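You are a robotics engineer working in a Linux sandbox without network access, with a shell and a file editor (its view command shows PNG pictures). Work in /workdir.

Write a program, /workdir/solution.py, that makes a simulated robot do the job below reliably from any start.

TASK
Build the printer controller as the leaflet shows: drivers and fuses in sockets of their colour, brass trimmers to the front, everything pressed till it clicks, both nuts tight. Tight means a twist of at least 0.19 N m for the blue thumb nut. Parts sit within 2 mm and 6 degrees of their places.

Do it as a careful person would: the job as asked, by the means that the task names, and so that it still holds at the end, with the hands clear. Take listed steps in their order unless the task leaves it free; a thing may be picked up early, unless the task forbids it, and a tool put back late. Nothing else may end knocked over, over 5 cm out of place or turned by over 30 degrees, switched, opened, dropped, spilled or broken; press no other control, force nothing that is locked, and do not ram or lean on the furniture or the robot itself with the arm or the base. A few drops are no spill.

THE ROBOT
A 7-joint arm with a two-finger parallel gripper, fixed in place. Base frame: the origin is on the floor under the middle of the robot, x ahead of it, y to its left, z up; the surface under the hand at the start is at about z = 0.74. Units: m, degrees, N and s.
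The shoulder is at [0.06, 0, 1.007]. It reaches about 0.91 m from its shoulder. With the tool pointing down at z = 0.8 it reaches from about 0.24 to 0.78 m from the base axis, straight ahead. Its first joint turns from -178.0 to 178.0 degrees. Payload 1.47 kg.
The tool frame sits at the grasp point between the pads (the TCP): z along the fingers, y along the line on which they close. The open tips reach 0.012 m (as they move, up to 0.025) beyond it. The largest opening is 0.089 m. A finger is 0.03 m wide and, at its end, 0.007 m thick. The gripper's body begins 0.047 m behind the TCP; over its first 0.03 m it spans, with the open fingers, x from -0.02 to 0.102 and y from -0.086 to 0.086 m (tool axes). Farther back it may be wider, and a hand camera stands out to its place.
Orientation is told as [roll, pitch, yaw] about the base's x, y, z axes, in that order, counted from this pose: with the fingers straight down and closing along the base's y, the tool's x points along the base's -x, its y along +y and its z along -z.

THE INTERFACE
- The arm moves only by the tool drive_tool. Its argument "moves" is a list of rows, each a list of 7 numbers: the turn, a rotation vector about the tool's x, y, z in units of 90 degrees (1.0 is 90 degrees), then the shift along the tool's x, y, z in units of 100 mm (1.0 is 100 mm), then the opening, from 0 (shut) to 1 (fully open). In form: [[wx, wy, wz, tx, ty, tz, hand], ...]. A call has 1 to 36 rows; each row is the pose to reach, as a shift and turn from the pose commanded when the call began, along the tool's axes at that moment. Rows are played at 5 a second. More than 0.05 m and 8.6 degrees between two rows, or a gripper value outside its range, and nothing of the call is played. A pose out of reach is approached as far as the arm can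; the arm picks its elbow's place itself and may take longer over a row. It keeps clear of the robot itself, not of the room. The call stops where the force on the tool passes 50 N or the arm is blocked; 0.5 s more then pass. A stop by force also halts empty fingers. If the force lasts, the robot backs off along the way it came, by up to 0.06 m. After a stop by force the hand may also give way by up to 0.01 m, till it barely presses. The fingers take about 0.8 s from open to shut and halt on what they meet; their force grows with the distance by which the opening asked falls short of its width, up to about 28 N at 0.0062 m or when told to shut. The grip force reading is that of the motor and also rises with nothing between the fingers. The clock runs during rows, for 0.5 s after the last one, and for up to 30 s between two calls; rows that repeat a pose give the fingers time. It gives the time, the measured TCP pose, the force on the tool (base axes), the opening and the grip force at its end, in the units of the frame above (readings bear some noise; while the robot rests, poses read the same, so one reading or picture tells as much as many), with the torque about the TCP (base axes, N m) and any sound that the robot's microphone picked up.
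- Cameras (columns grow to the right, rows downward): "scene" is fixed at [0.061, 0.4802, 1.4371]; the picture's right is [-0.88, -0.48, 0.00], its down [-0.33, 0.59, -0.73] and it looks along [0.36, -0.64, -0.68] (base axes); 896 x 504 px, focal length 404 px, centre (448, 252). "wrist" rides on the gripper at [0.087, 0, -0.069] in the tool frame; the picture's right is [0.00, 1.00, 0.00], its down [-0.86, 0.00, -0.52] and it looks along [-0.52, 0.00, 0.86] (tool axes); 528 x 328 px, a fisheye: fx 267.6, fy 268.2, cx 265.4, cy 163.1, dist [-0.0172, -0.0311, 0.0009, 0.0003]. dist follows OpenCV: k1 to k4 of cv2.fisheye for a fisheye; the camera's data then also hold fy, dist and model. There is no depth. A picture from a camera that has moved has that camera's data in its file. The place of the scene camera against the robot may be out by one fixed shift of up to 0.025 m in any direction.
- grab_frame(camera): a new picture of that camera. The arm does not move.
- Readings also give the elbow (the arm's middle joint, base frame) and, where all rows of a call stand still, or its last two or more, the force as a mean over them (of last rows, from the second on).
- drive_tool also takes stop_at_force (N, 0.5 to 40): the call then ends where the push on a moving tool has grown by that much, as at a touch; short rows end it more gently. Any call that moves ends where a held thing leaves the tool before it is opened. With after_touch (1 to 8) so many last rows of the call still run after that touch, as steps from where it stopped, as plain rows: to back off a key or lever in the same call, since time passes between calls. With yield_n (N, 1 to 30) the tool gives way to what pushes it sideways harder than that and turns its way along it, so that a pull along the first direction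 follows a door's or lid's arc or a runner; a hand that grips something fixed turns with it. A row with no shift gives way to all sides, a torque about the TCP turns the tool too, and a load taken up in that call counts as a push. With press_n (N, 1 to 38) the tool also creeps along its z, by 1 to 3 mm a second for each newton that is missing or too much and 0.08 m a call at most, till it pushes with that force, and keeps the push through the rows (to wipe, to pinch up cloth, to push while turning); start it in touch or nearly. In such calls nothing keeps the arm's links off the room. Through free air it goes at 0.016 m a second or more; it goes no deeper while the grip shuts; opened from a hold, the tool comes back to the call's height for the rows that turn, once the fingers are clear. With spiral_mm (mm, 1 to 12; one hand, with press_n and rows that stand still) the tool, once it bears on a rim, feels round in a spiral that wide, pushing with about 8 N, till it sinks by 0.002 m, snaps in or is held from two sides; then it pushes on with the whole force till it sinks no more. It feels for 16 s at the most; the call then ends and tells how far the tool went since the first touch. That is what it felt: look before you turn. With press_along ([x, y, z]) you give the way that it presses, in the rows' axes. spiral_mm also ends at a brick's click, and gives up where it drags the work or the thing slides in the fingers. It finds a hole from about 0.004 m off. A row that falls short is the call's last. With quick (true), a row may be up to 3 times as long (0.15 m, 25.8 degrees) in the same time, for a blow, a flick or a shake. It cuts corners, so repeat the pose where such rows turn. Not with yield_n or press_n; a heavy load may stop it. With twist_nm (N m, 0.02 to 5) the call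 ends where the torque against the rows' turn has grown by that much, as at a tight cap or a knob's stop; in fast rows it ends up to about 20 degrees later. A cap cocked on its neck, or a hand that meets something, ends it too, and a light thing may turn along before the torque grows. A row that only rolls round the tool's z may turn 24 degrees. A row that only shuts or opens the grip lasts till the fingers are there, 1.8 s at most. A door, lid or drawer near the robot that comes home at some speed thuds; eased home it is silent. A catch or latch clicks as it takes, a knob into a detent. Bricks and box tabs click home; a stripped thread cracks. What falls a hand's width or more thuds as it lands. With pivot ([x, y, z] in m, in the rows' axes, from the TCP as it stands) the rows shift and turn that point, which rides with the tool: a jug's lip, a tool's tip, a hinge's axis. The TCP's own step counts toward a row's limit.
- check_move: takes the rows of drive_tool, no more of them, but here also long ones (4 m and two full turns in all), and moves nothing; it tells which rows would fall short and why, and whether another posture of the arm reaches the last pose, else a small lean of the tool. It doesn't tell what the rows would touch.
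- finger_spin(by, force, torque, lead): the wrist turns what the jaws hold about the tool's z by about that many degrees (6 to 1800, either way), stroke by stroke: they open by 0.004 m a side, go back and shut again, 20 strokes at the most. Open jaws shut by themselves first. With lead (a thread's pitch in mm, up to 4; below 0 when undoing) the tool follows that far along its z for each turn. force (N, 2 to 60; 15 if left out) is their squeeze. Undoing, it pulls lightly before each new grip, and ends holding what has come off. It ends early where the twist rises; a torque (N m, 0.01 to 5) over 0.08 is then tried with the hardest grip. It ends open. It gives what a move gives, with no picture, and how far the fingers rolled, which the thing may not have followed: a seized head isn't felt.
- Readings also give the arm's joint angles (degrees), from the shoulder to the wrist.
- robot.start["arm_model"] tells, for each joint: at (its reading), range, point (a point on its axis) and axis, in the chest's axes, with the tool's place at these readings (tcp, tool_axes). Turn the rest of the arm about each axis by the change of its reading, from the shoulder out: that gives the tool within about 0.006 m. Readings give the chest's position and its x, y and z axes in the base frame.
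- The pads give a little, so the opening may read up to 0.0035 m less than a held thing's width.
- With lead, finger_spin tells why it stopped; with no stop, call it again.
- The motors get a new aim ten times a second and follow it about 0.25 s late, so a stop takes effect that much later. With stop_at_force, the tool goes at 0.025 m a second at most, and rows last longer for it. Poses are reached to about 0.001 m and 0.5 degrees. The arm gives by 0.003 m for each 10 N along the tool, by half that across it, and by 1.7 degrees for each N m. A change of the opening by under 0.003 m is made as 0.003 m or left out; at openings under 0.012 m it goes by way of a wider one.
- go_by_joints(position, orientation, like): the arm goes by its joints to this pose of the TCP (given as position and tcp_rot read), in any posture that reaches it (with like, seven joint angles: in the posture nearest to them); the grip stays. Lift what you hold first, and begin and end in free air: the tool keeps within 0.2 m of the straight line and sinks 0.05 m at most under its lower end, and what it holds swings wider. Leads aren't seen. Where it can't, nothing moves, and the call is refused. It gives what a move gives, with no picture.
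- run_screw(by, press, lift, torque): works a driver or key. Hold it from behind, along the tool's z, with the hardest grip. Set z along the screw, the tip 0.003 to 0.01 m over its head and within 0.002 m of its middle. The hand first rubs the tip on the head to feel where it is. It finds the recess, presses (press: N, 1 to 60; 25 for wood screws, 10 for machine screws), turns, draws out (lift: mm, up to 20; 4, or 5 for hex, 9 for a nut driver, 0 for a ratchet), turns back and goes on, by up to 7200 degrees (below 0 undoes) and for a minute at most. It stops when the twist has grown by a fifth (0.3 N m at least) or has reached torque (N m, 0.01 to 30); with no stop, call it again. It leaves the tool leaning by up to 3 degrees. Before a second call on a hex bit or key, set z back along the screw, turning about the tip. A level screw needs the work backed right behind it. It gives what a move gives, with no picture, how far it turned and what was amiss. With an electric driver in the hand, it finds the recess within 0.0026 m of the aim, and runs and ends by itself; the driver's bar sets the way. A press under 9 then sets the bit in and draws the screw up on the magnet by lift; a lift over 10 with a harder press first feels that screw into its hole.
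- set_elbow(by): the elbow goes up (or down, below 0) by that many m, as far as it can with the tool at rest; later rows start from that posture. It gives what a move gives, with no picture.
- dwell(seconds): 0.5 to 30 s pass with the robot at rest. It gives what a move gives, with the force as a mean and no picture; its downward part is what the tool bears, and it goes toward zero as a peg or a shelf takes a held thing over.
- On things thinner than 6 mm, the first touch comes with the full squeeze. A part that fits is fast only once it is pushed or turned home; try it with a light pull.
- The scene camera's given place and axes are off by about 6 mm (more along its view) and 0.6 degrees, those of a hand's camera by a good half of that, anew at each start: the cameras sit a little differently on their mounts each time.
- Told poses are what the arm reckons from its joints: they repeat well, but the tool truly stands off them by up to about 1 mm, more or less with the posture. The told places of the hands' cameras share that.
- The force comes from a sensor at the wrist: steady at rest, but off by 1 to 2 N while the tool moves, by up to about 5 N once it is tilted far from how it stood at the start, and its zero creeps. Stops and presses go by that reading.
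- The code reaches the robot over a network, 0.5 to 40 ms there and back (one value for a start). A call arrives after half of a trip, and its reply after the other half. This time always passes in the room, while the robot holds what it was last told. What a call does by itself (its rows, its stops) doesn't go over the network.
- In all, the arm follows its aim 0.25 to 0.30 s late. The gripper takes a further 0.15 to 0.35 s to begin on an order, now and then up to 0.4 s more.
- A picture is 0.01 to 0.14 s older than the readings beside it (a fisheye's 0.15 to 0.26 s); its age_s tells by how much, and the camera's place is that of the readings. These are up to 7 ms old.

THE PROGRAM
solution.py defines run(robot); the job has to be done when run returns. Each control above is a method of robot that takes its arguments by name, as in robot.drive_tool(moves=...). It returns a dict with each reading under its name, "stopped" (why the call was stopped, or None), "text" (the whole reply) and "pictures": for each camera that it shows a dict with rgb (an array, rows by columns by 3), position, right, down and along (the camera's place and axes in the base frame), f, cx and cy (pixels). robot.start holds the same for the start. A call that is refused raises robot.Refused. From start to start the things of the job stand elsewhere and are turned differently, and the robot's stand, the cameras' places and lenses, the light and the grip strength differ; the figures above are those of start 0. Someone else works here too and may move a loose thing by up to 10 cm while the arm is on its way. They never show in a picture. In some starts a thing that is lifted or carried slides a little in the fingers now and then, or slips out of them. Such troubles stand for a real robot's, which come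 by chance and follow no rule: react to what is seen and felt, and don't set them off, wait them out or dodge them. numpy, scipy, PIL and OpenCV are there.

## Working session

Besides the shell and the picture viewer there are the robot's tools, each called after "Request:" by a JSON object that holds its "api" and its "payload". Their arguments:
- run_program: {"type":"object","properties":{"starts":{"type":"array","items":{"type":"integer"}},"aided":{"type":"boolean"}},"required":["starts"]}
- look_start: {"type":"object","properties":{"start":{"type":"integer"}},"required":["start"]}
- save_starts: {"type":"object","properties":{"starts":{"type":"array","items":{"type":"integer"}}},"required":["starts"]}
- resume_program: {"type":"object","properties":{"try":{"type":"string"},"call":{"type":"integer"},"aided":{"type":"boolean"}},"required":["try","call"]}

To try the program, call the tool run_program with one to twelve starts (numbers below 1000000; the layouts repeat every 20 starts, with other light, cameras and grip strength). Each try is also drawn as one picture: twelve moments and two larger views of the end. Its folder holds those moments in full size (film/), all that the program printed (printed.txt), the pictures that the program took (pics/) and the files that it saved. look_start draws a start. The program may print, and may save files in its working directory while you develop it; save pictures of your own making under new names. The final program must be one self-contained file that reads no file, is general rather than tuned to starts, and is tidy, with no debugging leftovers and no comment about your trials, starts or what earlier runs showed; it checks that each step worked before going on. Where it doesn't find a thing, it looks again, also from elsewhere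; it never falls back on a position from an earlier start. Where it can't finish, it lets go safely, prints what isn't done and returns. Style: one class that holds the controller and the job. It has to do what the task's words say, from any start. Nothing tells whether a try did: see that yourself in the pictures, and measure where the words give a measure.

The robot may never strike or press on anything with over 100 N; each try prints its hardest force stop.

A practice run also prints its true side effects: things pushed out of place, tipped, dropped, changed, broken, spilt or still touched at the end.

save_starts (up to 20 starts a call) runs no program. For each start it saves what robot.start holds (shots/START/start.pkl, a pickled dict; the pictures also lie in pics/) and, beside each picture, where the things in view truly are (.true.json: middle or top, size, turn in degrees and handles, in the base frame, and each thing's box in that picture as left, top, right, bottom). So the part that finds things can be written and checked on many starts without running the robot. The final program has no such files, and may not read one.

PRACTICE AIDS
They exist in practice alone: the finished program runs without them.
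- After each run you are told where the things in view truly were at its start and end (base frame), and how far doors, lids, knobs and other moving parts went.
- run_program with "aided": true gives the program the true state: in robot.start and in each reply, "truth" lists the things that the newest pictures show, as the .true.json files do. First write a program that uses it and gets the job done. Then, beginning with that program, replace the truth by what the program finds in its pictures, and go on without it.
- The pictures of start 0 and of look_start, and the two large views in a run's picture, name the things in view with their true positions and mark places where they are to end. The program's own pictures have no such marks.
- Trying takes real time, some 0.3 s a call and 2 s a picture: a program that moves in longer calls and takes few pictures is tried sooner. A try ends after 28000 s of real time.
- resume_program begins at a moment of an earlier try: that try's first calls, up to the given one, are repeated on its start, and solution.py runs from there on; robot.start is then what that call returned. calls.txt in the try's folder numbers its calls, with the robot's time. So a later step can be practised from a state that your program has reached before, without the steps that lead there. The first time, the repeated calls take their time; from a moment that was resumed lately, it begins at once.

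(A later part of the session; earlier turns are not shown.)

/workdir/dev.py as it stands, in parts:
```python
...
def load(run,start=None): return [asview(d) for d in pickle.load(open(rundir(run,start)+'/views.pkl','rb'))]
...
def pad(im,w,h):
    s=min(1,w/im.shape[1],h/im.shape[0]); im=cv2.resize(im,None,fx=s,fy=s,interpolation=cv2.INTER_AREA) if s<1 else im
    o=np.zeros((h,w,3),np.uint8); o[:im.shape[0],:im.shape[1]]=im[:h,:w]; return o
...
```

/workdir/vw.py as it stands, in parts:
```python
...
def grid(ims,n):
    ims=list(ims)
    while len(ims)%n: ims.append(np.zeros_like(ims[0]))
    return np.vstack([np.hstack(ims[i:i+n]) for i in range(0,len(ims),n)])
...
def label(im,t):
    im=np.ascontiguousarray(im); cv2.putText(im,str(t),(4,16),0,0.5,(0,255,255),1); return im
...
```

```bash
cd /workdir; cat src/e_find.py src/z_dev.py x1.py dev.py
```

```text
# ---------------------------------------------------------------- finding things by their looks

PAINTS = dict(red=(1.35, 0.35, 0.3), green=(0.45, 1.15, 0.62), purple=(0.78, 0.45, 1.05), white=(2, 1.95, 1.85),
              blue=(0.42, 0.66, 1.35), yellow=(1.6, 1.35, 0.3), black=(0.33, 0.33, 0.34), brass=(1.5, 1.25, 0.75),
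              metal=(1.7, 1.7, 1.7), steel=(1.3, 1.3, 1.3), slate=(0.62, 0.62, 0.65), navy=(0.28, 0.42, 0.72),
              pine=(0.4, 1, 0.6), teal=(0.4, 0.8, 0.75))
TABLE_GREY = 0.45


def face_colours(model, T):
    """The colours to be expected of the table and of each face."""
    colours = np.full((len(model.shade), 3), TABLE_GREY, np.float32)
    upward = np.r_[1, np.maximum(model.normal @ T[2, :3], 0)]
    for (paint, _), shade in model.shades.items():
        here, dim = model.shade == shade, 0.3 if paint.endswith("metal") else 0.55
        light = (dim + (1 - dim) * upward[here, None]) * (0.4 if paint.startswith("dark") else 1)
        colours[here] *= light * PAINTS[paint.split()[-1]]
    return colours


def tones(rgb):
    """Logarithmic colours, with hue counting for more than brightness."""
    logs = np.log(rgb + 0.05)
    return 1.7 * logs - 0.7 * logs.mean(-1, keepdims=True)


def likeness(plan, model, T, margin=4):
    """How like the model (1 is exactly) the plan looks, for each shift of T; and the shift of the first entry."""
    window = left, top, right, bottom = window_round(plan, apply(T, model.points), margin + 1)
    faces = draw(plan, model, T, window, 4)
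    drawn, solid = (cv2.resize(image, (right - left, bottom - top), interpolation=cv2.INTER_AREA)
                    for image in (face_colours(model, T)[faces], np.float32(faces > 0)))
    shadow = 0.5 * blur(solid, 5 * MM / plan.step) * (1 - solid)
    mask = grow(solid > 0.5, margin).astype(np.float32)
    wanted = tones(blur(drawn * (1 - shadow[..., None]), plan.softness))
    wanted = (wanted - wanted[mask > 0].mean(0)) * mask[..., None]
    seen = tones(plan.rgb)
    seen[plan.hidden] = np.median(seen, axis=(0, 1))

    def slide(image, kernel):
        return cv2.matchTemplate(np.ascontiguousarray(image), kernel, cv2.TM_CCORR)

    spread = slide((seen ** 2).sum(2), mask) - sum(slide(seen[..., c], mask) ** 2 for c in range(3)) / mask.sum()
    return 2 * slide(seen, wanted) / (spread + (wanted ** 2).sum()), np.array([-left, -top])


def best_matches(plan, model, poses):
    """Each of the poses, shifted to where it suits the plan best, as (likeness, pose), the best first."""
    found = []
    for T in poses:
        scores, first = likeness(plan, model, T)
        _, score, _, at = cv2.minMaxLoc(scores)
        found.append((score, shift(*(first + at) * (plan.step, -plan.step), 0) @ T))
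    return sorted(found, key=lambda match: -match[0])


def find_large(view, model, T, half, turns):
    """The likeness and pose of a large flat thing in a square round T, turned from it by up to so many degrees."""
    plan = plan_view(view, T[:3, 3], half, half / 110)
    _, rough = best_matches(plan, model, [T @ turn(Z, yaw) for yaw in range(-turns, turns, 5)])[0]
    return best_matches(plan, model, [pose(T[:3, 3], rough[:3, :3]) @ turn(Z, yaw) for yaw in range(-3, 4)])[0]


# ---------------------------------------------------------------- a height map of the bench

CELL = 2 * MM
BENCH_CORNER, BENCH_CELLS = np.array([-0.38, -0.32]), (440, 340)
LEVELS = np.array([2, 6, 10, 14, 19, 25, 33, 43, 55, 70, 88, 108, 130]) * MM


def table_tone(views, base):
    """The colour that prevails round the base."""
    points = bench_points(base, 0)[60:260:4, 80:330:4]
    seen = [sample(view, tones(view.rgb), points)[sample(view, np.float32(~view.hidden), points) > 0.9] for view in views]
    return np.median(np.concatenate(seen), axis=0)


def bare_table(view, usual):
    """The pixels that show the table: large smooth patches of its usual colour."""
    tone = blur(tones(view.rgb), 0.9)
    slope = np.sqrt(sum((np.gradient(tone, axis=axis) ** 2).mean(2) for axis in (0, 1)))
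    grey = (tone - usual).mean(2)
    alike = (np.abs(tone - usual - grey[..., None]).max(2) < 0.13) & (grey < 0.25) & (grey > -0.55) & ~view.hidden
    if not alike.any():
        return alike
    smooth = alike & ~grow(slope > 0.012 + 1.5 * np.percentile(slope[alike], 35), 1)
    _, patch, stats, _ = cv2.connectedComponentsWithStats(np.uint8(smooth), connectivity=4)
    return grow(smooth & (stats[patch, cv2.CC_STAT_AREA] > 1200), 2) & ~view.hidden


def bench_points(base, z):
    cells = BENCH_CORNER + pixel_grid(BENCH_CELLS) * CELL
    return apply(base, np.dstack([cells, np.full(cells.shape[:2], z)]))


def height_map(views, base):
    """How high things may stand on each cell, and the cells of the bench. Space is empty where any view sees
    the table through it."""
    usual = table_tone(views, base)
    masks = [np.dstack([bare_table(view, usual), ~view.hidden]).astype(np.float32) for view in views]
    heights = np.zeros(BENCH_CELLS[::-1], np.float32)
    for z, above in zip(LEVELS, np.r_[LEVELS[1:], 0.2]):
        points = bench_points(base, z)
        bare, seen = sum((sample(view, mask, points) > 0.5) * 1 for view, mask in zip(views, masks)).transpose(2, 0, 1)
        if z == LEVELS[0]:
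            stats = cv2.connectedComponentsWithStats(np.uint8(~grow(bare <= 0.7 * seen, 3)))[2][1:]
            left, top, width, depth, _ = stats[stats[:, cv2.CC_STAT_AREA].argmax()]
            bench = np.zeros(bare.shape, bool)
            bench[max(top - 2, 0):top + depth + 2, max(left - 2, 0):left + width + 2] = True
        heights[(bare == 0) & (seen > 0) & bench & (heights > z - 20 * MM)] = (z + above) / 2
    return heights, bench


def cells_of(points, base):
    """Row and column of the cells under points."""
    cells = np.round((apply(inv(base), points)[..., :2] - BENCH_CORNER) / CELL).astype(int)
    return tuple(np.clip(cells[..., i], 0, BENCH_CELLS[i] - 1) for i in (1, 0))


def solid_heights(model, T, base):
    """The height map of a model."""
    heights = np.zeros(BENCH_CELLS[::-1], np.float32)
    solids = [apply(T, corners_of(*box)) for box in zip(model.low, model.high)]
    for corners in sorted(solids, key=lambda corners: corners[:, 2].max()):
        outline = cv2.convexHull(np.int32(np.c_[cells_of(corners, base)[::-1]]))
        cv2.fillConvexPoly(heights, outline, corners[:, 2].max() - base[2, 3])
    return heights


def widened(heights, by):
    return cv2.dilate(heights, cv2.getStructuringElement(cv2.MORPH_ELLIPSE, (2 * round(by / CELL) + 1,) * 2))


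def spots_on(taken, base):
    """Points that cover the small things in a map of taken cells, each with the area of its patch."""
    taken = np.uint8(grow(~grow(~taken, 2), 2))
    _, patch, stats, _ = cv2.connectedComponentsWithStats(taken, connectivity=4)
    inside = cv2.distanceTransform(taken, cv2.DIST_L2, 5) * CELL
    inside = blur(inside * ~grow(inside > 34 * MM, 20), 1)
    points, spots = bench_points(base, 0), []
    while inside.max() > 4 * MM:
        cell = np.unravel_index(inside.argmax(), inside.shape)
        spots.append(Record(at=points[cell], area=stats[patch[cell], cv2.CC_STAT_AREA] * CELL ** 2, matches={}))
        inside[np.linalg.norm(points - points[cell], axis=2) < max(15 * MM, 1.3 * inside.max())] = 0
    return spots


def plan_of(view, part, middle, search):
    step = max(np.linalg.norm(view.camera[:3, 3] - middle) / view.focal[0], part.radius / 26)
    return plan_view(view, middle, search + part.radius + 16 * step, step)


def find_small(view, part, rests, spot, search, turn_step=15):
    """How like a part the view looks within some distance of a spot: (likeness, pose), the best first."""
    plan = plan_of(view, part, spot + 6 * MM * Z, search)
    return best_matches(plan, part.model, [shift(spot) @ turn(Z, yaw) @ rest for rest, period in rests
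                                           for yaw in range(0, period, turn_step)])


def views_of(views, spot):
    """The views that show a spot, those from straight above first."""
    def clear(view):
        ring = spot + 15 * MM * np.array([[X, Y, -X, -Y, 0 * Z]])
        return sample(view, np.float32(view.hidden), ring, outside=1).max() == 0

    return sorted(filter(clear, views), key=lambda view: np.linalg.norm(view.camera[:3, 3] - spot))


def likeness_at(views, part, T):
    """How like the part at this very pose the views look."""
    scores = []
    for view in views:
        field, (x, y) = likeness(plan_of(view, part, apply(T, part.middle), 0), part.model, T)
        scores.append(field[max(-y - 1, 0):2 - y, max(-x - 1, 0):2 - x].max())
    return float(np.mean(scores))


def recognise(views, part, rests, spot, search):
    """The pose of a part near a spot that suits close views best, with its fit and likeness; or None."""
    guesses = sorted((match for view in views for match in find_small(view, part, rests, spot, search, 10)),
                     key=lambda match: -match[0])
    tried, found = [], []
    for score, T in guesses:
        if len(tried) < 5 and score > 0.6 * guesses[0][0] and all(apart(T, S)[1] > 22 for S in tried):
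            tried.append(T)
            loose = (2, 2, 3, 2, 2, 6) if T[2, 2] > 0.9 else (2, 2, 3, 10, 10, 6)
            if result := fit(views, part.model, T, loose):
                result.likeness = likeness_at(views, part, result.pose)
                found.append(result)
    return max(found, key=lambda result: result.score + result.likeness, default=None)


import pickle, time, sys, traceback
np.set_printoptions(precision=1, suppress=True, linewidth=200)
SHOTS = []
_look = ControllerBuilder.look
def _logged_look(self):
    v = _look(self)
    v.joints = self.joints
    f = sys._getframe(1); names = []
    while f and len(names) < 5:
        if f.f_code.co_name[0] != '<': names.append(f.f_code.co_name)
        f = f.f_back
    v.name = '<'.join(names); v.number = len(SHOTS); v.step = len(self.fitted)
    if self.held: v.hold, v.part = self.held.pose, self.held.part.name
    SHOTS.append(packed(v))
    return v
ControllerBuilder.look = _logged_look
def packed(v):
    d = dict(vars(v)); d['rgb'] = np.uint8(np.round(v.rgb * 255)); d.pop('hidden'); return d
def unpacked(d):
    v = Record(**d); v.rgb = v.rgb.astype(np.float32) / 255; v.hidden = hidden_by_hand(v, 2); return v
def show(T):
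    return np.round(np.r_[T[:3, 3] * 1000, Rotation.from_matrix(T[:3, :3]).as_euler('xyz', degrees=True)], 1).tolist()

LOG = open('log.txt', 'w')
_KEEP = ('stops so far', 'mean force','clock','position','tcp_rot','ft_force','torque','finger_gap','grasp_force','joint angles','elbow','chest position','chest axes',"joints allow a turn about the tool's z of")
def log(*a):
    print('#', *[str(x).replace('np.float64', '').replace('array', '') for x in a], file=LOG, flush=True)
class Spy:
    def __init__(self, robot, n=0):
        self.r, self.start, self.n, self.Refused, self.spent = robot, robot.start, n, robot.Refused, 0
    def __getattr__(self, name):
        def call(**kw):
            self.n += 1
            f = sys._getframe(1); who = []
            while f and len(who) < 4:
                if f.f_code.co_name not in ('play', 'move', '<genexpr>', '<listcomp>', '<lambda>', 'run', '_logged_look'): who.append(f.f_code.co_name)
                f = f.f_back
            t = time.time(); o = getattr(self.r, name)(**kw); self.spent += time.time() - t
            extra = [l.replace('the force on the tool changed by as much as was asked; the commanded pose now lies on the', 'TOUCH').split(" row's line")[0][:420] for l in o['text'].split('\n') if l.split(':')[0] not in _KEEP]
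            opts = {k: v for k, v in kw.items() if k not in ('moves', 'press_along')}
            def out(*a): print(self.n, *a, file=LOG, flush=True)
            if name == 'check_move':
                if 'every row' not in o['text']: out('check', '<'.join(who[1:3]), o['text'][18:130])
            elif name == 'grab_frame': out('picture', len(SHOTS), '<'.join(who[1:]))
            elif name != 'dwell' or extra:
                out('<'.join(who[:2]), name if name != 'drive_tool' else len(kw['moves']), *opts.values(), *np.round(np.array(o['position']) * 1000, 1), o['tcp_rot'], 'F', o['ft_force'], 'g', round(o['finger_gap'] * 1000, 1), 'q7', int(o['joint angles'][6]), *extra)
            return o
        return call
ALL = {p.name: p for p in [BOARD, COVER, *SMALL_PARTS]}
def checkpoint(b, tag):
    b.rest()
    d = {k: v for k, v in vars(b).items() if k not in ('robot', 'views', 'fitted', 'held')}
    d['fitted'] = [p.name for p in b.fitted]; d['n'] = b.robot.n
    d['held'] = b.held and {**vars(b.held), 'part': b.held.part.name}
    if b.views is not getattr(checkpoint, 'last', None):
        checkpoint.last, checkpoint.file = b.views, f'survey_{tag}.pkl'
        pickle.dump([packed(v) for v in b.views], open(checkpoint.file, 'wb'))
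    d['survey_file'] = checkpoint.file
    for k in ('loose', 'fixed'): d[k] = cv2.imencode('.png', np.uint16(d[k] * 1e5))[1]
    pickle.dump(d, open(f'state_{tag}.pkl', 'wb'))
    log(f'==== checkpoint {tag} call {b.robot.n} real {time.time() - T0:.0f} sim {b.robot.spent:.0f}')
def restore(robot, folder, tag):
    d = pickle.load(open(f'{folder}/state_{tag}.pkl', 'rb'))
    b = ControllerBuilder.__new__(ControllerBuilder)
    b.robot = robot and Spy(robot, d['n'])
    b.views = [unpacked(v) for v in pickle.load(open(f'{folder}/{d.pop("survey_file")}', 'rb'))]
    vars(b).update(d); b.fitted = [ALL[n] for n in b.fitted]
    if b.held: b.held = Record(**{**b.held, 'part': ALL[b.held['part']]})
    for k in ('loose', 'fixed'): setattr(b, k, cv2.imdecode(d[k], -1).astype(np.float32) / 1e5)
    return b
T0 = time.time()
def dev_run(robot, resume=None, until=99, body=None):
    try:
        if resume: b = restore(robot, '/workdir/runs/' + resume[0], resume[1])
        else:
            b = ControllerBuilder(Spy(robot)); b.prepare()
            log('base', show(b.base), 'mount', twist_between(b.told_mount, b.mount)[:3] / MM, len(b.spots), 'spots')
        if body: return body(b)
        for i, (part, seat) in list(enumerate(leaflet()))[len(b.fitted):until]:
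            checkpoint(b, i)
            b.fit_part(part, b.base @ seat)
        checkpoint(b, len(b.fitted))
    except BaseException:
        print(traceback.format_exc()[-700:])
    finally:
        pickle.dump(SHOTS, open('views.pkl', 'wb'))
def run(robot):
    def body(b):
        def st(t, o): log(t, np.round(b.joints), b.elbow * 1000, 'T', o['torque'])
        for k in range(3):
            st('elbow', b.note(b.robot.set_elbow(by=0.2)))
        b.rest()
        b.press(5)
        for k in range(4):
            o = b.note(b.robot.finger_spin(by=1800, force=15, torque=0.25, lead=0.8)); st('spin', o)
            log(o['text'][-500:].replace('\n', ' | '))
            b.look()
    def body(b):
        def st(t, o): log(t, np.round(b.joints), b.elbow * 1000, 'T', o['torque'])
        b.press(4)
        b.look()
        for k in range(5):
            o = b.note(b.robot.finger_spin(by=1080, force=15, torque=0.25, lead=0.8)); st('spin', o)
            b.look()
        b.held = None; b.opening = opening_for(b.gap); b.lift(0.04)
        for k in range(3):
            st('elbow', b.note(b.robot.set_elbow(by=0.2)))
        b.close_views(apply(b.base, (-0.1086, 0, 0.05)), 0.15)
    dev_run(robot, resume=('014_start0', 'nut'), body=body)
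import os; os.environ["OPENBLAS_NUM_THREADS"]="1"
import pickle,sys,time,json,glob
for _f in sorted(glob.glob('/workdir/src/[a-y]_*.py')): exec(compile(open(_f).read(),_f,'exec'))
np.set_printoptions(precision=2,suppress=True,linewidth=190)
from vw import grid,label
def asview(d):
    v=Record(**d); v.rgb=v.rgb.astype(np.float32)/255; v.hidden=hidden_by_hand(v,2); return v
def rundir(run,start=None): return sorted(glob.glob(f'/workdir/runs/{run}_start{"*" if start is None else start}'))[0]
def load(run,start=None): return [asview(d) for d in pickle.load(open(rundir(run,start)+'/views.pkl','rb'))]
def picview(p,tool,gap,corr=np.eye(4),name=''):
    told=pose(p['position'],Rotation.from_matrix(np.c_[p['right'],p['down'],p['along']]).as_matrix())
    return asview(dict(camera=told@corr,focal=np.array([p['f'],p['fy']]),centre=np.array([p['cx'],p['cy']]),lens=np.r_[p['dist'][::-1],1],size=(528,328),rgb=p['rgb'],softness=0.85,tool=tool,gap=gap,name=name))
def oldload(run):
    C=pickle.load(open('/workdir/cal3.pkl','rb'))[1]
    return [picview(s['pic'],pose(s['p'],s['R']),s['gap'],C,s['name']) for s in pickle.load(open(rundir(run)+'/shots.pkl','rb')) if 'fy' in s['pic']]
def startview(s):
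    st=pickle.load(open(f'/workdir/shots/{s}/start.pkl','rb'))
    return picview(st['pictures']['wrist'],pose(st['position'],Rotation.from_euler('xyz',st['tcp_rot'],degrees=True).as_matrix()@np.diag([-1,1,-1])),st['finger_gap'])
def truth(s): return json.load(open(f'/workdir/shots/{s%20}/pics/000_scene.true.json'))['things']
def u8(rgb,g=1): return np.ascontiguousarray(np.clip(rgb[...,::-1]*255*g,0,255).astype(np.uint8))
def overlay(v,items,window=None,k=4,raw=False,margin=8):
    if window is None: window=window_round(v,apply(items[0][1],items[0][0].points),margin)
    l,t,r,b=window
    im=cv2.resize(v.rgb[t:b,l:r,::-1],None,fx=k,fy=k,interpolation=cv2.INTER_CUBIC)
    im=np.clip(im*235/max(np.percentile(im,99.5),0.25),0,255).astype(np.uint8)
    if not raw:
      for m,T in items:
        f=m.shade[draw(v,m,T,window,k)]
        e=(f!=np.roll(f,1,0))|(f!=np.roll(f,1,1)); im[e]=(0.4*im[e]+0.6*np.array([0,255,255])).astype(np.uint8)
    return np.ascontiguousarray(im[::-1,::-1] if v.lens is not None else im)
def pad(im,w,h):
    s=min(1,w/im.shape[1],h/im.shape[0]); im=cv2.resize(im,None,fx=s,fy=s,interpolation=cv2.INTER_AREA) if s<1 else im
    o=np.zeros((h,w,3),np.uint8); o[:im.shape[0],:im.shape[1]]=im[:h,:w]; return o
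def show(T): return np.round(np.r_[T[:3,3]*1000,Rotation.from_matrix(T[:3,:3]).as_euler('xyz',degrees=True)],1).tolist()
def P(x,y,z,yaw): return shift(x*MM,y*MM,z*MM)@turn(Z,yaw)
def surveyed(run,st):
    base,mount=pickle.load(open(rundir(run,st)+'/cal.pkl','rb'))[:2]
    vs=[v for v in load(run,st) if 'survey' in v.name or 'listcomp' in v.name]
    for v in vs: v.camera=v.tool@mount; v.hidden=hidden_by_hand(v,2)
    return base,vs
PB={p.name.replace(' driver',' stepper driver').replace('heat sink','small heat sink').replace('terminal','green terminal'):p for p in SMALL_PARTS}
def state(run,st,tag):
    d=pickle.load(open(f'{rundir(run,st)}/state_{tag}.pkl','rb'))
    for k in ('loose','fixed'): d[k]=cv2.imdecode(d[k],-1).astype(np.float32)/1e5
    return Record(**d)
ALL={p.name:p for p in [BOARD,COVER,*SMALL_PARTS]}
def R6(x,y,z,a,b,c): return pose(np.array([x,y,z])*MM,Rotation.from_euler('xyz',[a,b,c],degrees=True).as_matrix())
def crop(v,p,items,h=45,k=3,raw=False):
    u=project(v,p); l,t=int(np.clip(u[0]-h,0,528-2*h)),int(np.clip(u[1]-h,0,328-2*h))
    return overlay(v,items,(l,t,l+2*h,t+2*h),k=k,raw=raw)
```

```bash
cd /workdir; cat src/f_class.py
```

```text
class ControllerBuilder:
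    """The arm's controller and the job."""

    def __init__(self, robot):
        self.robot = robot
        self.note(robot.start)
        self.aim, self.opening = self.tool, 1.0
        picture = robot.start["pictures"]["wrist"]
        axes = Rotation.from_matrix(np.c_[picture["right"], picture["down"], picture["along"]])
        self.mount = self.told_mount = inv(self.tool) @ pose(picture["position"], axes.as_matrix())
        self.table = 0.74
        self.base = self.held = self.loose = self.fixed = None
        self.views, self.spots, self.fitted = [], [], []

    # ------------------------------------------------------------ moving

    def note(self, reply):
        axes = Rotation.from_euler("xyz", reply["tcp_rot"], degrees=True).as_matrix() @ np.diag([-1, 1, -1])
        self.tool, self.gap = pose(reply["position"], axes), reply["finger_gap"]
        self.joints, self.elbow = reply["joint angles"], np.array(reply["elbow"])
        self.clicked = getattr(self, "clicked", False) or "snap" in reply["text"] or "click" in reply["text"]
        return reply

    def rows(self, poses):
        rows, last = [], np.zeros(3)
        for T in poses:
            step = inv(self.aim) @ T
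            short = Rotation.from_matrix(step[:3, :3]).as_rotvec(degrees=True)
            last = min(short, short - 360 * unit(short + 1e-9), key=lambda way: np.linalg.norm(way - last))
            rows.append([*map(float, last / 90), *map(float, step[:3, 3] * 10), self.opening])
        return rows

    def play(self, poses, **options):
        """One call along the poses; tells whether it ran to its end."""
        reply = self.note(self.robot.drive_tool(moves=self.rows(poses), **options))
        distance, angle = apart(self.tool, poses[-1])
        on_aim = not reply["stopped"] and "press_n" not in options and distance < 3 * MM and angle < 2
        self.aim = poses[-1] if on_aim else self.tool
        return not reply["stopped"] and distance < 15 * MM and angle < 4

    def rest(self):
        self.note(self.robot.dwell(seconds=0.8))
        self.aim = self.tool

    def move(self, *goals, step=0.045):
        poses = subdivide([self.aim, *goals], step, 7.5)
        for first in range(0, len(poses), 22):
            if not self.play(poses[first:first + 22]):
                raise Trouble("the arm stopped short")

    def settle(self, goal):
        """Goes to a pose nearby as exactly as the arm can."""
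        for _ in range(2):
            distance, angle = apart(self.tool, goal)
            if distance < 0.5 * MM and angle < 0.5:
                break
            self.move(goal, step=0.01)
            self.rest()

    def creep(self, goal, force, step):
        """Goes toward a pose till something is touched; tells how much higher the tool stays."""
        poses = subdivide([self.aim, goal], step, 2)
        all(self.play(poses[first:first + 36], stop_at_force=force) for first in range(0, len(poses), 36))
        return self.tool[2, 3] - goal[2, 3]

    def press(self, force, **options):
        """Pushes straight down."""
        self.play([self.aim] * 6, press_n=force, press_along=[*map(float, -self.aim[2, :3])], **options)

    def lift(self, by, step=0.01):
        self.move(shift(0, 0, by) @ self.aim, step=step)

    def set_gap(self, gap):
        self.opening = opening_for(gap)
        self.play([self.aim] * 3)

    def obstacles(self):
        return np.maximum(self.loose, self.fixed)

    def overlap(self, tool, gap, heights):
        """How much of the hand (cubic mm) would be inside things."""
        points, volumes = hand_points(round(gap, 3))
        points = apply(tool, points)
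        return volumes[points[:, 2] - self.table < heights[cells_of(points, self.base)]].sum()

    def safe_height(self, stances):
        """The least height of the TCP at which the hand and its load pass well over everything."""
        if self.loose is None:
            return self.table + TRAVEL
        points = hand_points(round(max(self.gap, self.opening * FULL_GAP), 2))[0][::3]
        if self.held:
            points = np.r_[points, apply(self.held.pose, self.held.part.model.points)]
        heights, needed = np.maximum(widened(self.obstacles(), 22 * MM), 18 * MM), 0
        for T in map(from_stance, stances):
            there = apply(T, points)
            needed = max(needed, np.max(heights[cells_of(there, self.base)] - there[:, 2] + T[2, 3]))
        return self.table + min(needed + 15 * MM, TRAVEL + 0.04)

    def route(self, goal):
        """A way to a pose that the arm can follow: up, round the robot, and down. None if there is none."""
        start = to_stance(self.aim, -self.joints[6])
        ends = [to_stance(goal)]
        if abs(ends[0][3]) > 150:
            ends.append(to_stance(goal, -ends[0][3]))
        for end in ends:
            stances = np.linspace(start, end, 2 + int(np.max(np.abs(end - start) / (6, 0.04, 0.04, 20, 20, 20)))) 
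            stances[:, 2] = np.maximum(stances[:, 2], self.safe_height(stances))
            for stance in [*stances] * 2:
                stance[1] -= overstretch(from_stance(stance))
            poses = [*map(from_stance, stances), goal]
            if "every row is in reach" in self.robot.check_move(moves=self.rows(poses))["text"]:
                return poses
        return None

    def travel(self, goal):
        poses = self.route(goal)
        if not poses:
            raise Trouble("a pose is out of reach")
        self.move(*poses)

    def best_in_reach(self, options):
        """The cheapest of some options whose tool pose, and the one that is to follow it, the arm can get to."""
        options = [option for option in options if roll_of(option.tool) < 165 and not overstretch(option.tool)]
        for option in sorted(options, key=lambda option: option.cost + 20 * max(roll_of(option.tool) - 135, 0))[:60]:
            if all(self.route(T) for T in (option.tool, *getattr(option, "then", ()))):
                return option
        raise Trouble("no pose for it is in reach")

    # ------------------------------------------------------------ looking

    def look(self):
        self.rest()
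        picture = self.robot.grab_frame(camera="wrist")["pictures"]["wrist"]
        view = Record(tool=self.tool, gap=self.gap, camera=self.tool @ self.mount, softness=0.85,
                      rgb=picture["rgb"].astype(np.float32) / 255, size=picture["rgb"].shape[1::-1],
                      focal=np.array([picture["f"], picture["fy"]]), centre=np.array([picture["cx"], picture["cy"]]),
                      lens=np.r_[picture["dist"][::-1], 1])
        view.hidden = hidden_by_hand(view, 9 if self.mount is self.told_mount else 2)
        return view

    def sight_pose(self, point, distance, side, tilt):
        """The pose from which the camera sees a point a little above the picture's middle, clear of the fingers."""
        T = hand_pose((0, 0, 0), side, tilt)
        return shift(point - apply(T @ self.mount, unit(np.array([0, -0.1, 1])) * distance)) @ T

    def go_see(self, point, distance, sides, tilts):
        """Looks at a point from the first of these stances that is in reach, else from farther out."""
        outward = unit((point - SHOULDER) * (1, 1, 0))
        stances = itertools.product((0, 0.05, -0.05, 0.1), sides, tilts)
        self.opening = 1.0
        self.travel(self.best_in_reach(Record(tool=self.sight_pose(point + away * outward, distance, side, tilt),
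                                              cost=1000 * rank) for rank, (away, side, tilt) in enumerate(stances)).tool)
        return self.look()

    def close_views(self, point, distance):
        """Two looks at a point from different sides, with the hand and the line of sight clear of things."""
        heights, views = widened(self.obstacles(), 8 * MM) + 10 * MM, []
        self.opening = 1.0
        for _ in range(2):
            options = []
            for side, tilt, farther in itertools.product(range(0, 360, 30), (0, 20, -15, 40), (0, 0.04, 0.09)):
                T = self.sight_pose(point, distance + farther, side, tilt)
                sight = np.linspace(point, (T @ self.mount)[:3, 3], 20)[2:]
                cost = 300 * np.sum(self.fixed[cells_of(sight, self.base)] > sight[:, 2] - self.table)
                cost += self.overlap(T, FULL_GAP, heights) + 6000 * farther + 5 * abs(tilt) + apart(T, self.tool)[1]
                cost += sum(30 * max(90 - apart(T, view.tool)[1], 0) for view in views)
                options.append(Record(tool=T, cost=cost))
            self.travel(self.best_in_reach(options).tool)
            views.append(self.look())
        return views

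    # ------------------------------------------------------------ getting to know the bench

    def find_base(self):
        """The white cover stands out from afar; the dull base is then looked for in front of it."""
        for angle in bearing(self.tool[:3, 3]) + np.array([0, 45, -45, 90, -90, 22, -22]):
            if abs(angle) > 135:
                continue
            point = SHOULDER + apply(turn(Z, angle), (0.5, 0, self.table))
            view = self.go_see(point, 0.45, [angle], [25, 10])
            likeness, T = find_large(view, COVER.model, shift(point) @ turn(Z, angle - 90), 0.45, 90)
            for ahead in (0.13, 0.22, 0) if likeness > 0.55 else ():
                guess = level(T @ shift(0, -ahead, 0), self.table)
                view = self.go_see(guess[:3, 3], 0.3, [bearing(guess[:3, 3])], [10, 25])
                likeness, base = find_large(view, BASE, guess, 0.24, 30)
                result = fit([view], BASE, base, (10, 10, 5, 0.1, 0.1, 5), (3, 2, 1))
                if result and likeness > 0.45 and result.score > 0.35:
                    return level(result.pose, self.table)
        raise Trouble("the base was not found")

    def calibrate(self, model, T):
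        """Looks at a fixed thing from all round: tells its pose, and sets how the camera really sits on the hand."""
        stances = ((-135, 0, 0.23), (-90, 25, 0.2), (-45, 0, 0.23), (0, 10, 0.21), (45, 0, 0.23), (90, 25, 0.2),
                   (135, 0, 0.23))
        views = [self.go_see(T[:3, 3], distance, [bearing(T[:3, 3]) + roll], [tilt]) for roll, tilt, distance in stances]
        self.mount, T = solve_mount(views, model, T, self.mount, self.told_mount)
        return T

    def survey(self):
        """Looks over the whole bench, and notes where things stand and how high."""
        back = heading(self.base[:3, 1])
        points = [(0.02 + x * s, y, 0) for y, s in ((0.14, 1), (0, -1), (-0.15, 1)) for x in (-0.3, -0.15, 0, 0.15, 0.3)]
        self.views = [self.go_see(point, 0.25, [back, back + 80, back - 80], [25, 12])
                      for point in apply(self.base, points)]
        self.loose, bench = height_map(self.views, self.base)
        self.loose[widened(self.fixed, 4 * MM) > 0] = 0
        free = self.loose > 0
        for part in (BOARD, COVER):
            T = None if any(part is done for done in self.fitted) else next(self.large_sightings(part), None)
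            if T is not None:
                free &= ~self.flatten(part, T, 12 * MM + part.size[2])
        self.spots = spots_on(free, self.base)
        self.loose[~bench] = 50 * MM

    def flatten(self, part, T, height):
        """Lowers the map where a part is known to be, or to have been; tells those cells."""
        cells = widened(solid_heights(part.model, T, self.base), 4 * MM) > 0
        self.loose[cells] = np.minimum(self.loose[cells], height)
        return cells

    def large_sightings(self, part):
        usual = apply(self.base, (0, 0.13 if part is COVER else -0.14, 0.25))
        for view in sorted(self.views, key=lambda view: np.linalg.norm(view.camera[:3, 3] - usual)):
            below = shift(*view.camera[:2, 3], self.table + 12 * MM) @ pose(rot=self.base[:3, :3])
            likeness, T = find_large(view, part.model, below, 0.26, part.period // 2)
            if likeness > 0.5:
                yield T

    def promise(self, part, spot):
        """How like the part a spot of the survey looked, and where."""
        if part.name not in spot.matches:
            matches = [find_small(view, part, part.rests, spot.at, 8 * MM, 30)[0]
                       for view in views_of(self.views, spot.at)[:2]] or [(0, shift(spot.at))]
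            alone = spot.area < (3.4 * part.radius) ** 2 and self.loose[cells_of(spot.at, self.base)] < 50 * MM
            spot.matches[part.name] = np.mean([score for score, _ in matches]) + 0.15 * alone, matches[0][1]
        return spot.matches[part.name]

    def inspect(self, part, T):
        """The exact pose of a part that should be near T, or None."""
        middle = apply(T, part.middle)
        if part.tips < 0:
            views = self.close_views(middle, 0.2)
            _, T = find_large(views[0], part.model, T, 0.2, 10)
            result = fit(views, part.model, T, (5, 5, 2, 1, 1, 3), (3, 2, 1, 1))
            log('inspect', part.name, result and (show(result.pose), round(result.score, 2)))
            return level(result.pose, result.pose[2, 3]) if result and result.score > 0.4 else None
        views = self.close_views(middle, 0.16)
        result = recognise(views, part, part.rests, np.r_[middle[:2], self.table], 15 * MM)
        log('inspect', part.name, result and (show(result.pose), round(result.score, 2), round(result.likeness, 2)))
        if not result or result.score + result.likeness < 1.1:
            return None
        T = result.pose
        return level(T, T[2, 3] if T[2, 3] > self.table + 2.5 * MM else self.table) if T[2, 2] > 0.995 else T

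    def locate(self, part):
        """Inspects the likeliest places; if the part is at none of them, surveys the bench anew."""
        for tries in (3, 6):
            if part.tips < 0:
                guesses = itertools.islice(self.large_sightings(part), tries // 3)
            else:
                self.spots.sort(key=lambda spot: -self.promise(part, spot)[0])
                log('ranked', part.name, [(round(float(self.promise(part, s)[0]), 2), show(shift(s.at))[:2]) for s in self.spots[:6]])
                matches = [self.promise(part, spot) for spot in self.spots[:tries]]
                guesses = [T for score, T in matches if score > (0.68 if tries == 3 else 0.55)]
            for guess in guesses:
                if (T := self.inspect(part, guess)) is not None:
                    return T
            if tries == 3:
                self.survey()
        raise Trouble("it was not found")

    # ------------------------------------------------------------ taking and putting down

    def seat_for(self, part, seat, hold):
        """Of the seat's poses that look the same, the one that suits the hand with this hold best; or None."""
        seats = [seat @ turn(Z, yaw) for yaw in range(0, 360, part.period)]
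        if hold[2, 2] > -0.7:
            return None
        if abs(hold[2, 2]) < 0.93:
            return min(seats, key=lambda S: (S @ inv(hold))[:3, 0] @ self.base[:3, 1])
        best = min(seats, key=lambda S: roll_of(S @ inv(hold)))
        return best if roll_of(best @ inv(hold)) < 140 else None

    def choose_grip(self, part, T, seat, detour):
        """The grip that keeps clearest of other things; one that can fit the part at once is preferred."""
        own = widened(solid_heights(part.model, T, self.base), 4 * MM) > 0
        heights, grips = np.maximum(self.loose * ~own, self.fixed), []
        flat = np.abs(T[2, :3]).max() > 0.995 and footing(part, T)[0][2, 3] < self.table + 2 * MM
        for grip in [*top_grips(part, T), *(slanted_grips(part, T) if flat else ())]:
            direct = part in FUSES if grip.slanted else grip.plain and upright(T)
            grip.seat = self.seat_for(part, seat, inv(grip.tool) @ T) if direct else None
            grip.cost += self.overlap(grip.tool, grip.gap, heights) * (5 if grip.slanted else 1)
            if grip.seat is None and not grip.slanted:
                grip.cost += 1e6 if part in FUSES and upright(T) else detour
            if part in FUSES and upright(T):
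                grip.cost += 5e4 * grip.width
            grips.append(grip)
        grip = self.best_in_reach(grips)
        log('grip', part.name, show(inv(T) @ grip.tool), 'cost', round(grip.cost), 'w', round(grip.width / MM, 1), 'gap', round(grip.gap / MM, 1), 'slanted' * grip.slanted, 'direct' * (grip.seat is not None))
        return grip

    def take(self, part, T, grip):
        """Looks once more from just above the part, then grips it."""
        above = shift(0, 0, part.size[2] + 12 * MM)
        self.opening = opening_for(grip.gap)
        self.travel(above @ grip.tool)
        result = fit([self.look()], part.model, T, (2, 2, 0.05, 0.05, 0.05, 4))
        log('hover', result and (show(result.pose), round(result.score, 2), 'off', twist_between(T, result.pose)[:2] / MM))
        if not result or result.score < 0.35 or apart(result.pose, T)[0] > 4 * MM:
            raise Trouble("it is no longer where it was")
        tool, T = result.pose @ inv(T) @ grip.tool, result.pose
        self.settle(above @ tool)
        if grip.slanted:
            self.creep(shift(0, 0, 3 * MM) @ tool, 5, 2.5 * MM)
            short = self.creep(shift(0, 0, -2.5 * MM) @ tool, 3, 0.6 * MM)
            log('slant touch', short / MM - 2.5)
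            self.rest()
            self.settle(shift(0, 0, 0.5 * MM) @ pose(np.r_[tool[:2, 3], self.tool[2, 3]], tool[:3, :3]))
            short = self.tool[2, 3] - tool[2, 3]
        else:
            short = self.creep(tool, 5, 2 * MM)
        if short > (2.5 * MM if upright(T) else 4.5 * MM):
            raise Trouble("a finger met something")
        self.rest()
        self.set_gap(0)
        if not -5 * MM < self.gap - grip.width < 3 * MM or self.gap < 1.5 * MM:
            raise Trouble("the grip missed it")
        hold = inv(tool) @ T
        hold = pose(hold[:3, 3] + (inv(self.tool) @ tool)[:3, 3] * (1, 0, 1), hold[:3, :3])
        self.held = Record(part=part, pose=hold, rest=T, width=self.gap)
        middle = apply(T, part.middle)
        self.spots = [spot for spot in self.spots if np.linalg.norm((spot.at - middle)[:2]) > 0.7 * part.radius]
        self.flatten(part, T, max(footing(part, T)[0][2, 3] - self.table, 0) * 1.2)
        self.lift(12 * MM, 3 * MM)

    def release(self, play=9 * MM):
        gap, self.held = self.held.width + play, None
        self.set_gap(gap)
        self.lift(30 * MM)

    def free_spots(self):
        """The roomiest places on the bench within easy reach."""
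        points = bench_points(self.base, 0)
        room = cv2.distanceTransform(np.uint8(self.obstacles() == 0), cv2.DIST_L2, 5) * CELL
        reach = np.linalg.norm((points - SHOULDER)[..., :2], axis=2)
        merit = np.minimum(room, 0.055) - 0.3 * np.maximum(np.abs(reach - 0.42) - 0.1, 0)
        merit -= 0.02 * np.linalg.norm(points - self.base[:3, 3], axis=2)
        for _ in range(8):
            cell = np.unravel_index(merit.argmax(), merit.shape)
            yield points[cell], merit[cell]
            merit[np.linalg.norm(points - points[cell], axis=2) < 0.04] = -1

    def choose_place(self, rest):
        """A free place for the held part, lying as in the pose rest, with room for the grip that is to follow."""
        part, heights, options = self.held.part, widened(self.obstacles(), 8 * MM), []
        lying = inv(footing(part, rest)[0]) @ rest
        for (point, merit), yaw in itertools.product(self.free_spots(), range(0, 360, 15)):
            T = shift(point) @ turn(Z, yaw) @ lying
            tool = T @ inv(self.held.pose)
            cost = self.overlap(tool, self.held.width + 9 * MM, heights) + roll_of(tool) - 2e4 * merit
            then = list(slanted_grips(part, T))[:1]
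            for grip in then:
                cost += 3 * self.overlap(grip.tool, grip.gap, heights) + 4 * abs(roll_of(grip.tool) - 80)
            options.append(Record(tool=shift(0, 0, 10 * MM) @ tool, cost=cost, pose=T, then=[grip.tool for grip in then]))
        return self.best_in_reach(options)

    def put_down(self, rest):
        """Sets the held part on a free place; tells its pose there."""
        part = self.held.part
        for _ in range(3):
            place = self.choose_place(rest)
            self.travel(place.tool)
            short = self.creep(shift(0, 0, -14 * MM) @ place.tool, 3, 1 * MM)
            log('put down', show(place.pose), 'cost', round(place.cost), 'touch', round(short / MM - 4, 1))
            self.rest()
            self.loose = np.maximum(self.loose, solid_heights(part.model, place.pose, self.base))
            if short < 9 * MM:
                break
            self.lift(15 * MM)
        self.release()
        self.spots.append(Record(at=apply(place.pose, part.middle), area=0, matches={part.name: (2, place.pose)}))
        return place.pose

    def fetch(self, part, seat):
        """Gets the part into the hand in a way that suits its seat, moving or turning it over first if need be."""
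        T = self.locate(part)
        for detour in (300, 3000, 3e4, 3e4, 3e4):
            grip = self.choose_grip(part, T, seat, detour)
            self.take(part, T, grip)
            if grip.seat is not None:
                return grip.seat
            rest = self.held.rest
            T = self.inspect(part, self.put_down(turn(grip.tool[:3, 1], -90) @ rest if grip.slanted else rest))
            if T is None:
                raise Trouble("it did not stay where it was put")
        raise Trouble("no grip on it suits its seat")

    # ------------------------------------------------------------ fitting

    def check_hold(self):
        """Looks how the part sits in the fingers."""
        held, view = self.held, self.look()
        if self.gap < held.width - 2 * MM:
            self.held = None
            raise Trouble("it slipped out of the fingers")
        result = fit([view], held.part.model, self.tool @ held.pose, (1.5, 0.7, 0.7, 0.3, 3, 0.5), axes=self.tool[:3, :3])
        if result:
            tw = twist_between(held.pose, inv(self.tool) @ result.pose)
            log('in hand', round(result.score, 2), tw[:3] / MM, np.degrees(tw[3:]), 'gap', round((self.gap - held.width) / MM, 1))
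            if result.score > 0.45 and (held.part.tips < 0 or np.linalg.norm(tw[:3]) > 1.8 * MM):
                held.pose = inv(self.tool) @ result.pose

    def offer(self, seat):
        """Brings the held part over its seat and lowers it till it touches; tells how much higher it stays."""
        entry = self.held.part.entry
        self.travel(shift(0, 0, entry + 12 * MM) @ seat @ inv(self.held.pose))
        self.check_hold()
        goal = seat @ inv(self.held.pose)
        self.settle(shift(0, 0, entry + 3 * MM) @ goal)
        self.creep(shift(0, 0, -2 * MM) @ goal, 4, 1 * MM)
        return goal

    def insert(self, seat):
        part = self.held.part
        self.clicked = False
        goal = self.offer(seat)
        self.press(7)
        log('offered', (self.tool[:3, 3] - goal[:3, 3]) / MM)
        if self.tool[2, 3] - goal[2, 3] > 3.3 * MM:
            self.press(10, spiral_mm=3)
            log('spiralled', (self.tool[:3, 3] - goal[:3, 3]) / MM)
            if self.tool[2, 3] - goal[2, 3] > 3.3 * MM:
                raise Trouble("it did not go into its place")
        for force in (16, 26):
            if not self.clicked:
                self.press(force)
        log('pressed', (self.tool[:3, 3] - goal[:3, 3]) / MM, self.clicked)
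        self.release()
        if not self.clicked:
            self.push_home(part, seat)

    def push_home(self, part, seat):
        """Presses on a part that sits in its place with the shut fingertips."""
        top = apply(seat, (0, 2 * MM * (part in DRIVERS), part.size[2]))
        goal = hand_pose(top + tip_reach(0) * Z, heading(self.base[:3, 1]) + 90)
        self.opening = 0
        self.travel(shift(0, 0, 8 * MM) @ goal)
        self.rest()
        self.settle(shift(0, 0, 6 * MM) @ goal)
        self.creep(shift(0, 0, -3 * MM) @ goal, 4, 1 * MM)
        log('tips touch', (self.tool[:3, 3] - goal[:3, 3]) / MM)
        for force in (20, 35):
            if not self.clicked:
                self.press(force)
        log('pushed', (self.tool[:3, 3] - goal[:3, 3]) / MM, self.clicked)
        self.lift(30 * MM)

    def screw_on(self, seat):
        goal = self.offer(seat)
        log('nut offered', (self.tool[:3, 3] - goal[:3, 3]) / MM)
        checkpoint(self, 'nut')
        raise KeyboardInterrupt

    def recover(self):
        """Frees the hand, setting down whatever it holds."""
        self.rest()
        if self.held and self.gap > self.held.width - 2 * MM:
            self.lift(30 * MM)
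            self.put_down(self.held.rest)
        else:
            self.held = None
            self.set_gap(self.gap + 6 * MM)
            self.lift(30 * MM)

    def fit_part(self, part, seat):
        for _ in range(3):
            try:
                (self.screw_on if part is NUT else self.insert)(self.fetch(part, seat))
                views = self.close_views(apply(seat, part.middle), 0.16)
                result = fit(views, part.model, seat, (2, 2, 2, 2, 2, 3))
                tw = twist_between(seat, result.pose)
                log('seated', part.name, round(result.score, 2), tw[:3] @ self.base[:3, :3] / MM, np.degrees(tw[3:]))
                self.fitted.append(part)
                self.fixed = np.maximum(self.fixed, solid_heights(part.model, seat, self.base))
                return
            except Trouble as trouble:
                print(f"{part.name}: {trouble}")
                log('TROUBLE', part.name, trouble)
                self.recover()
        raise Trouble(f"the {part.name} is not fitted")

    def prepare(self):
        self.base = self.calibrate(BASE, self.find_base())
        self.fixed = solid_heights(BASE, self.base, self.base)
        self.survey()
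```

View /workdir/start0/pics/000_scene.png

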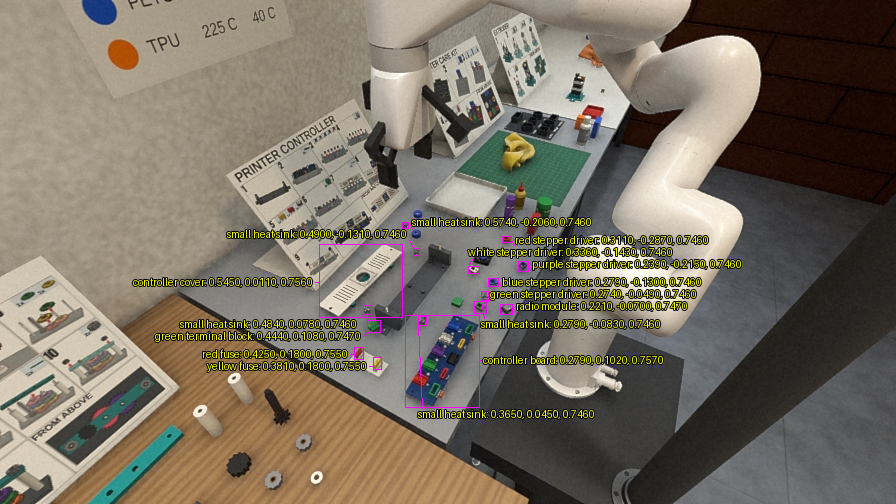

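```bash
cd /workdir; cat > t.py <<'E'
from dev import *
ims=[]
for s in range(20):
    j=json.load(open(f'shots/{s}/pics/000_scene.true.json'))['things']
    im=cv2.imread(f'shots/{s}/pics/000_scene.png')
    b=[t for t in j if 'board' in t['name']]
    if not b: continue
    b=b[0]; 
    if s==0: print(b)
    box=b.get('box'); l,t,r,bt=map(int,box); cx,cy=(l+r)//2,(t+bt)//2
    c=im[max(cy-60,0):cy+60,max(cx-60,0):cx+60]
    c=cv2.resize(c,None,fx=2.3,fy=2.3,interpolation=cv2.INTER_CUBIC)
    ims.append(label(pad(c,276,276),str(s)))
cv2.imwrite('v/a.png',grid(ims,5))
E
python3 t.py; cat vw.py
```

```text
{'name': 'controller board', 'centre': [0.279, 0.102, 0.757], 'size': [0.2, 0.058, 0.011], 'yaw': -88.0, 'tilt': 0, 'foot_top_z': [0.752, 0.763], 'box': [405, 315, 479, 407]}
import cv2,numpy as np,pickle,sys
def undist(pic,f=420,W=760,H=560,flip=True):
    K=np.array([[pic['f'],0,pic['cx']],[0,pic['fy'],pic['cy']],[0,0,1]])
    s=-1 if flip else 1
    P=np.array([[s*f,0,W/2],[0,s*f,H/2],[0,0,1.]])
    m1,m2=cv2.fisheye.initUndistortRectifyMap(K,np.array(pic['dist']),np.eye(3),P,(W,H),cv2.CV_32FC1)
    return cv2.remap(np.ascontiguousarray(pic['rgb'][...,::-1]),m1,m2,cv2.INTER_CUBIC)
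def grid(ims,n):
    ims=list(ims)
    while len(ims)%n: ims.append(np.zeros_like(ims[0]))
    return np.vstack([np.hstack(ims[i:i+n]) for i in range(0,len(ims),n)])
def proj(pic,P):
    P=np.atleast_2d(P)-pic['position']
    x,y,z=P@pic['right'],P@pic['down'],P@pic['along']
    r=np.hypot(x,y)+1e-12; th=np.arctan2(r,z); k=pic['dist']; t2=th*th
    d=th*(1+t2*(k[0]+t2*(k[1]+t2*(k[2]+t2*k[3]))))
    return np.stack([pic['cx']+pic['f']*d*x/r,pic['cy']+pic['fy']*d*y/r],-1)
def zoom(pic,target,half=0.025,N=360,gain=True):
    t=np.array(target,float); a=t-pic['position']; a/=np.linalg.norm(a)
    r=-pic['right']; r=r-a*(r@a); r/=np.linalg.norm(r); d=np.cross(a,r)
    g=np.linspace(-half,half,N); U,V=np.meshgrid(g,g)
    uv=proj(pic,(t+U[...,None]*r+V[...,None]*d).reshape(-1,3)).reshape(N,N,2).astype(np.float32)
    im=cv2.remap(np.ascontiguousarray(pic['rgb'][...,::-1]),uv[...,0],uv[...,1],cv2.INTER_CUBIC)
    if gain: im=np.clip(im*(225/max(np.percentile(im,99.5),60)),0,255).astype(np.uint8)
    return im
def ortho(pic,c,z,hx,hy,res=0.0002,yaw=0):
    # image up = +x (turned by yaw), right = -y
    a=np.radians(yaw); ex=np.array([np.cos(a),np.sin(a),0]); ey=np.array([-np.sin(a),np.cos(a),0])
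    U,V=np.meshgrid(np.arange(-hy,hy,res),np.arange(-hx,hx,res))
    P=np.array([c[0],c[1],z])-U[...,None]*ey-V[...,None]*ex
    uv=proj(pic,P.reshape(-1,3)).reshape(*U.shape,2).astype(np.float32)
    return cv2.remap(np.ascontiguousarray(pic['rgb'][...,::-1]),uv[...,0],uv[...,1],cv2.INTER_CUBIC)
def label(im,t):
    im=np.ascontiguousarray(im); cv2.putText(im,str(t),(4,16),0,0.5,(0,255,255),1); return im
def gridlines(im,hx,hy,res,step=0.01):
    im=im.copy()
    for v in np.arange(-round(hy/step),round(hy/step)+1)*step:
        u=int(round((v+hy)/res)); cv2.line(im,(u,0),(u,8),(0,255,255),1); cv2.putText(im,str(round(v*1000)),(u-8,20),0,0.35,(0,255,255),1)
    for v in np.arange(-round(hx/step),round(hx/step)+1)*step:
        u=int(round((hx-v)/res)); cv2.line(im,(0,u),(8,u),(0,255,255),1); cv2.putText(im,str(round(v*1000)),(10,u+3),0,0.35,(0,255,255),1)
    return im
```

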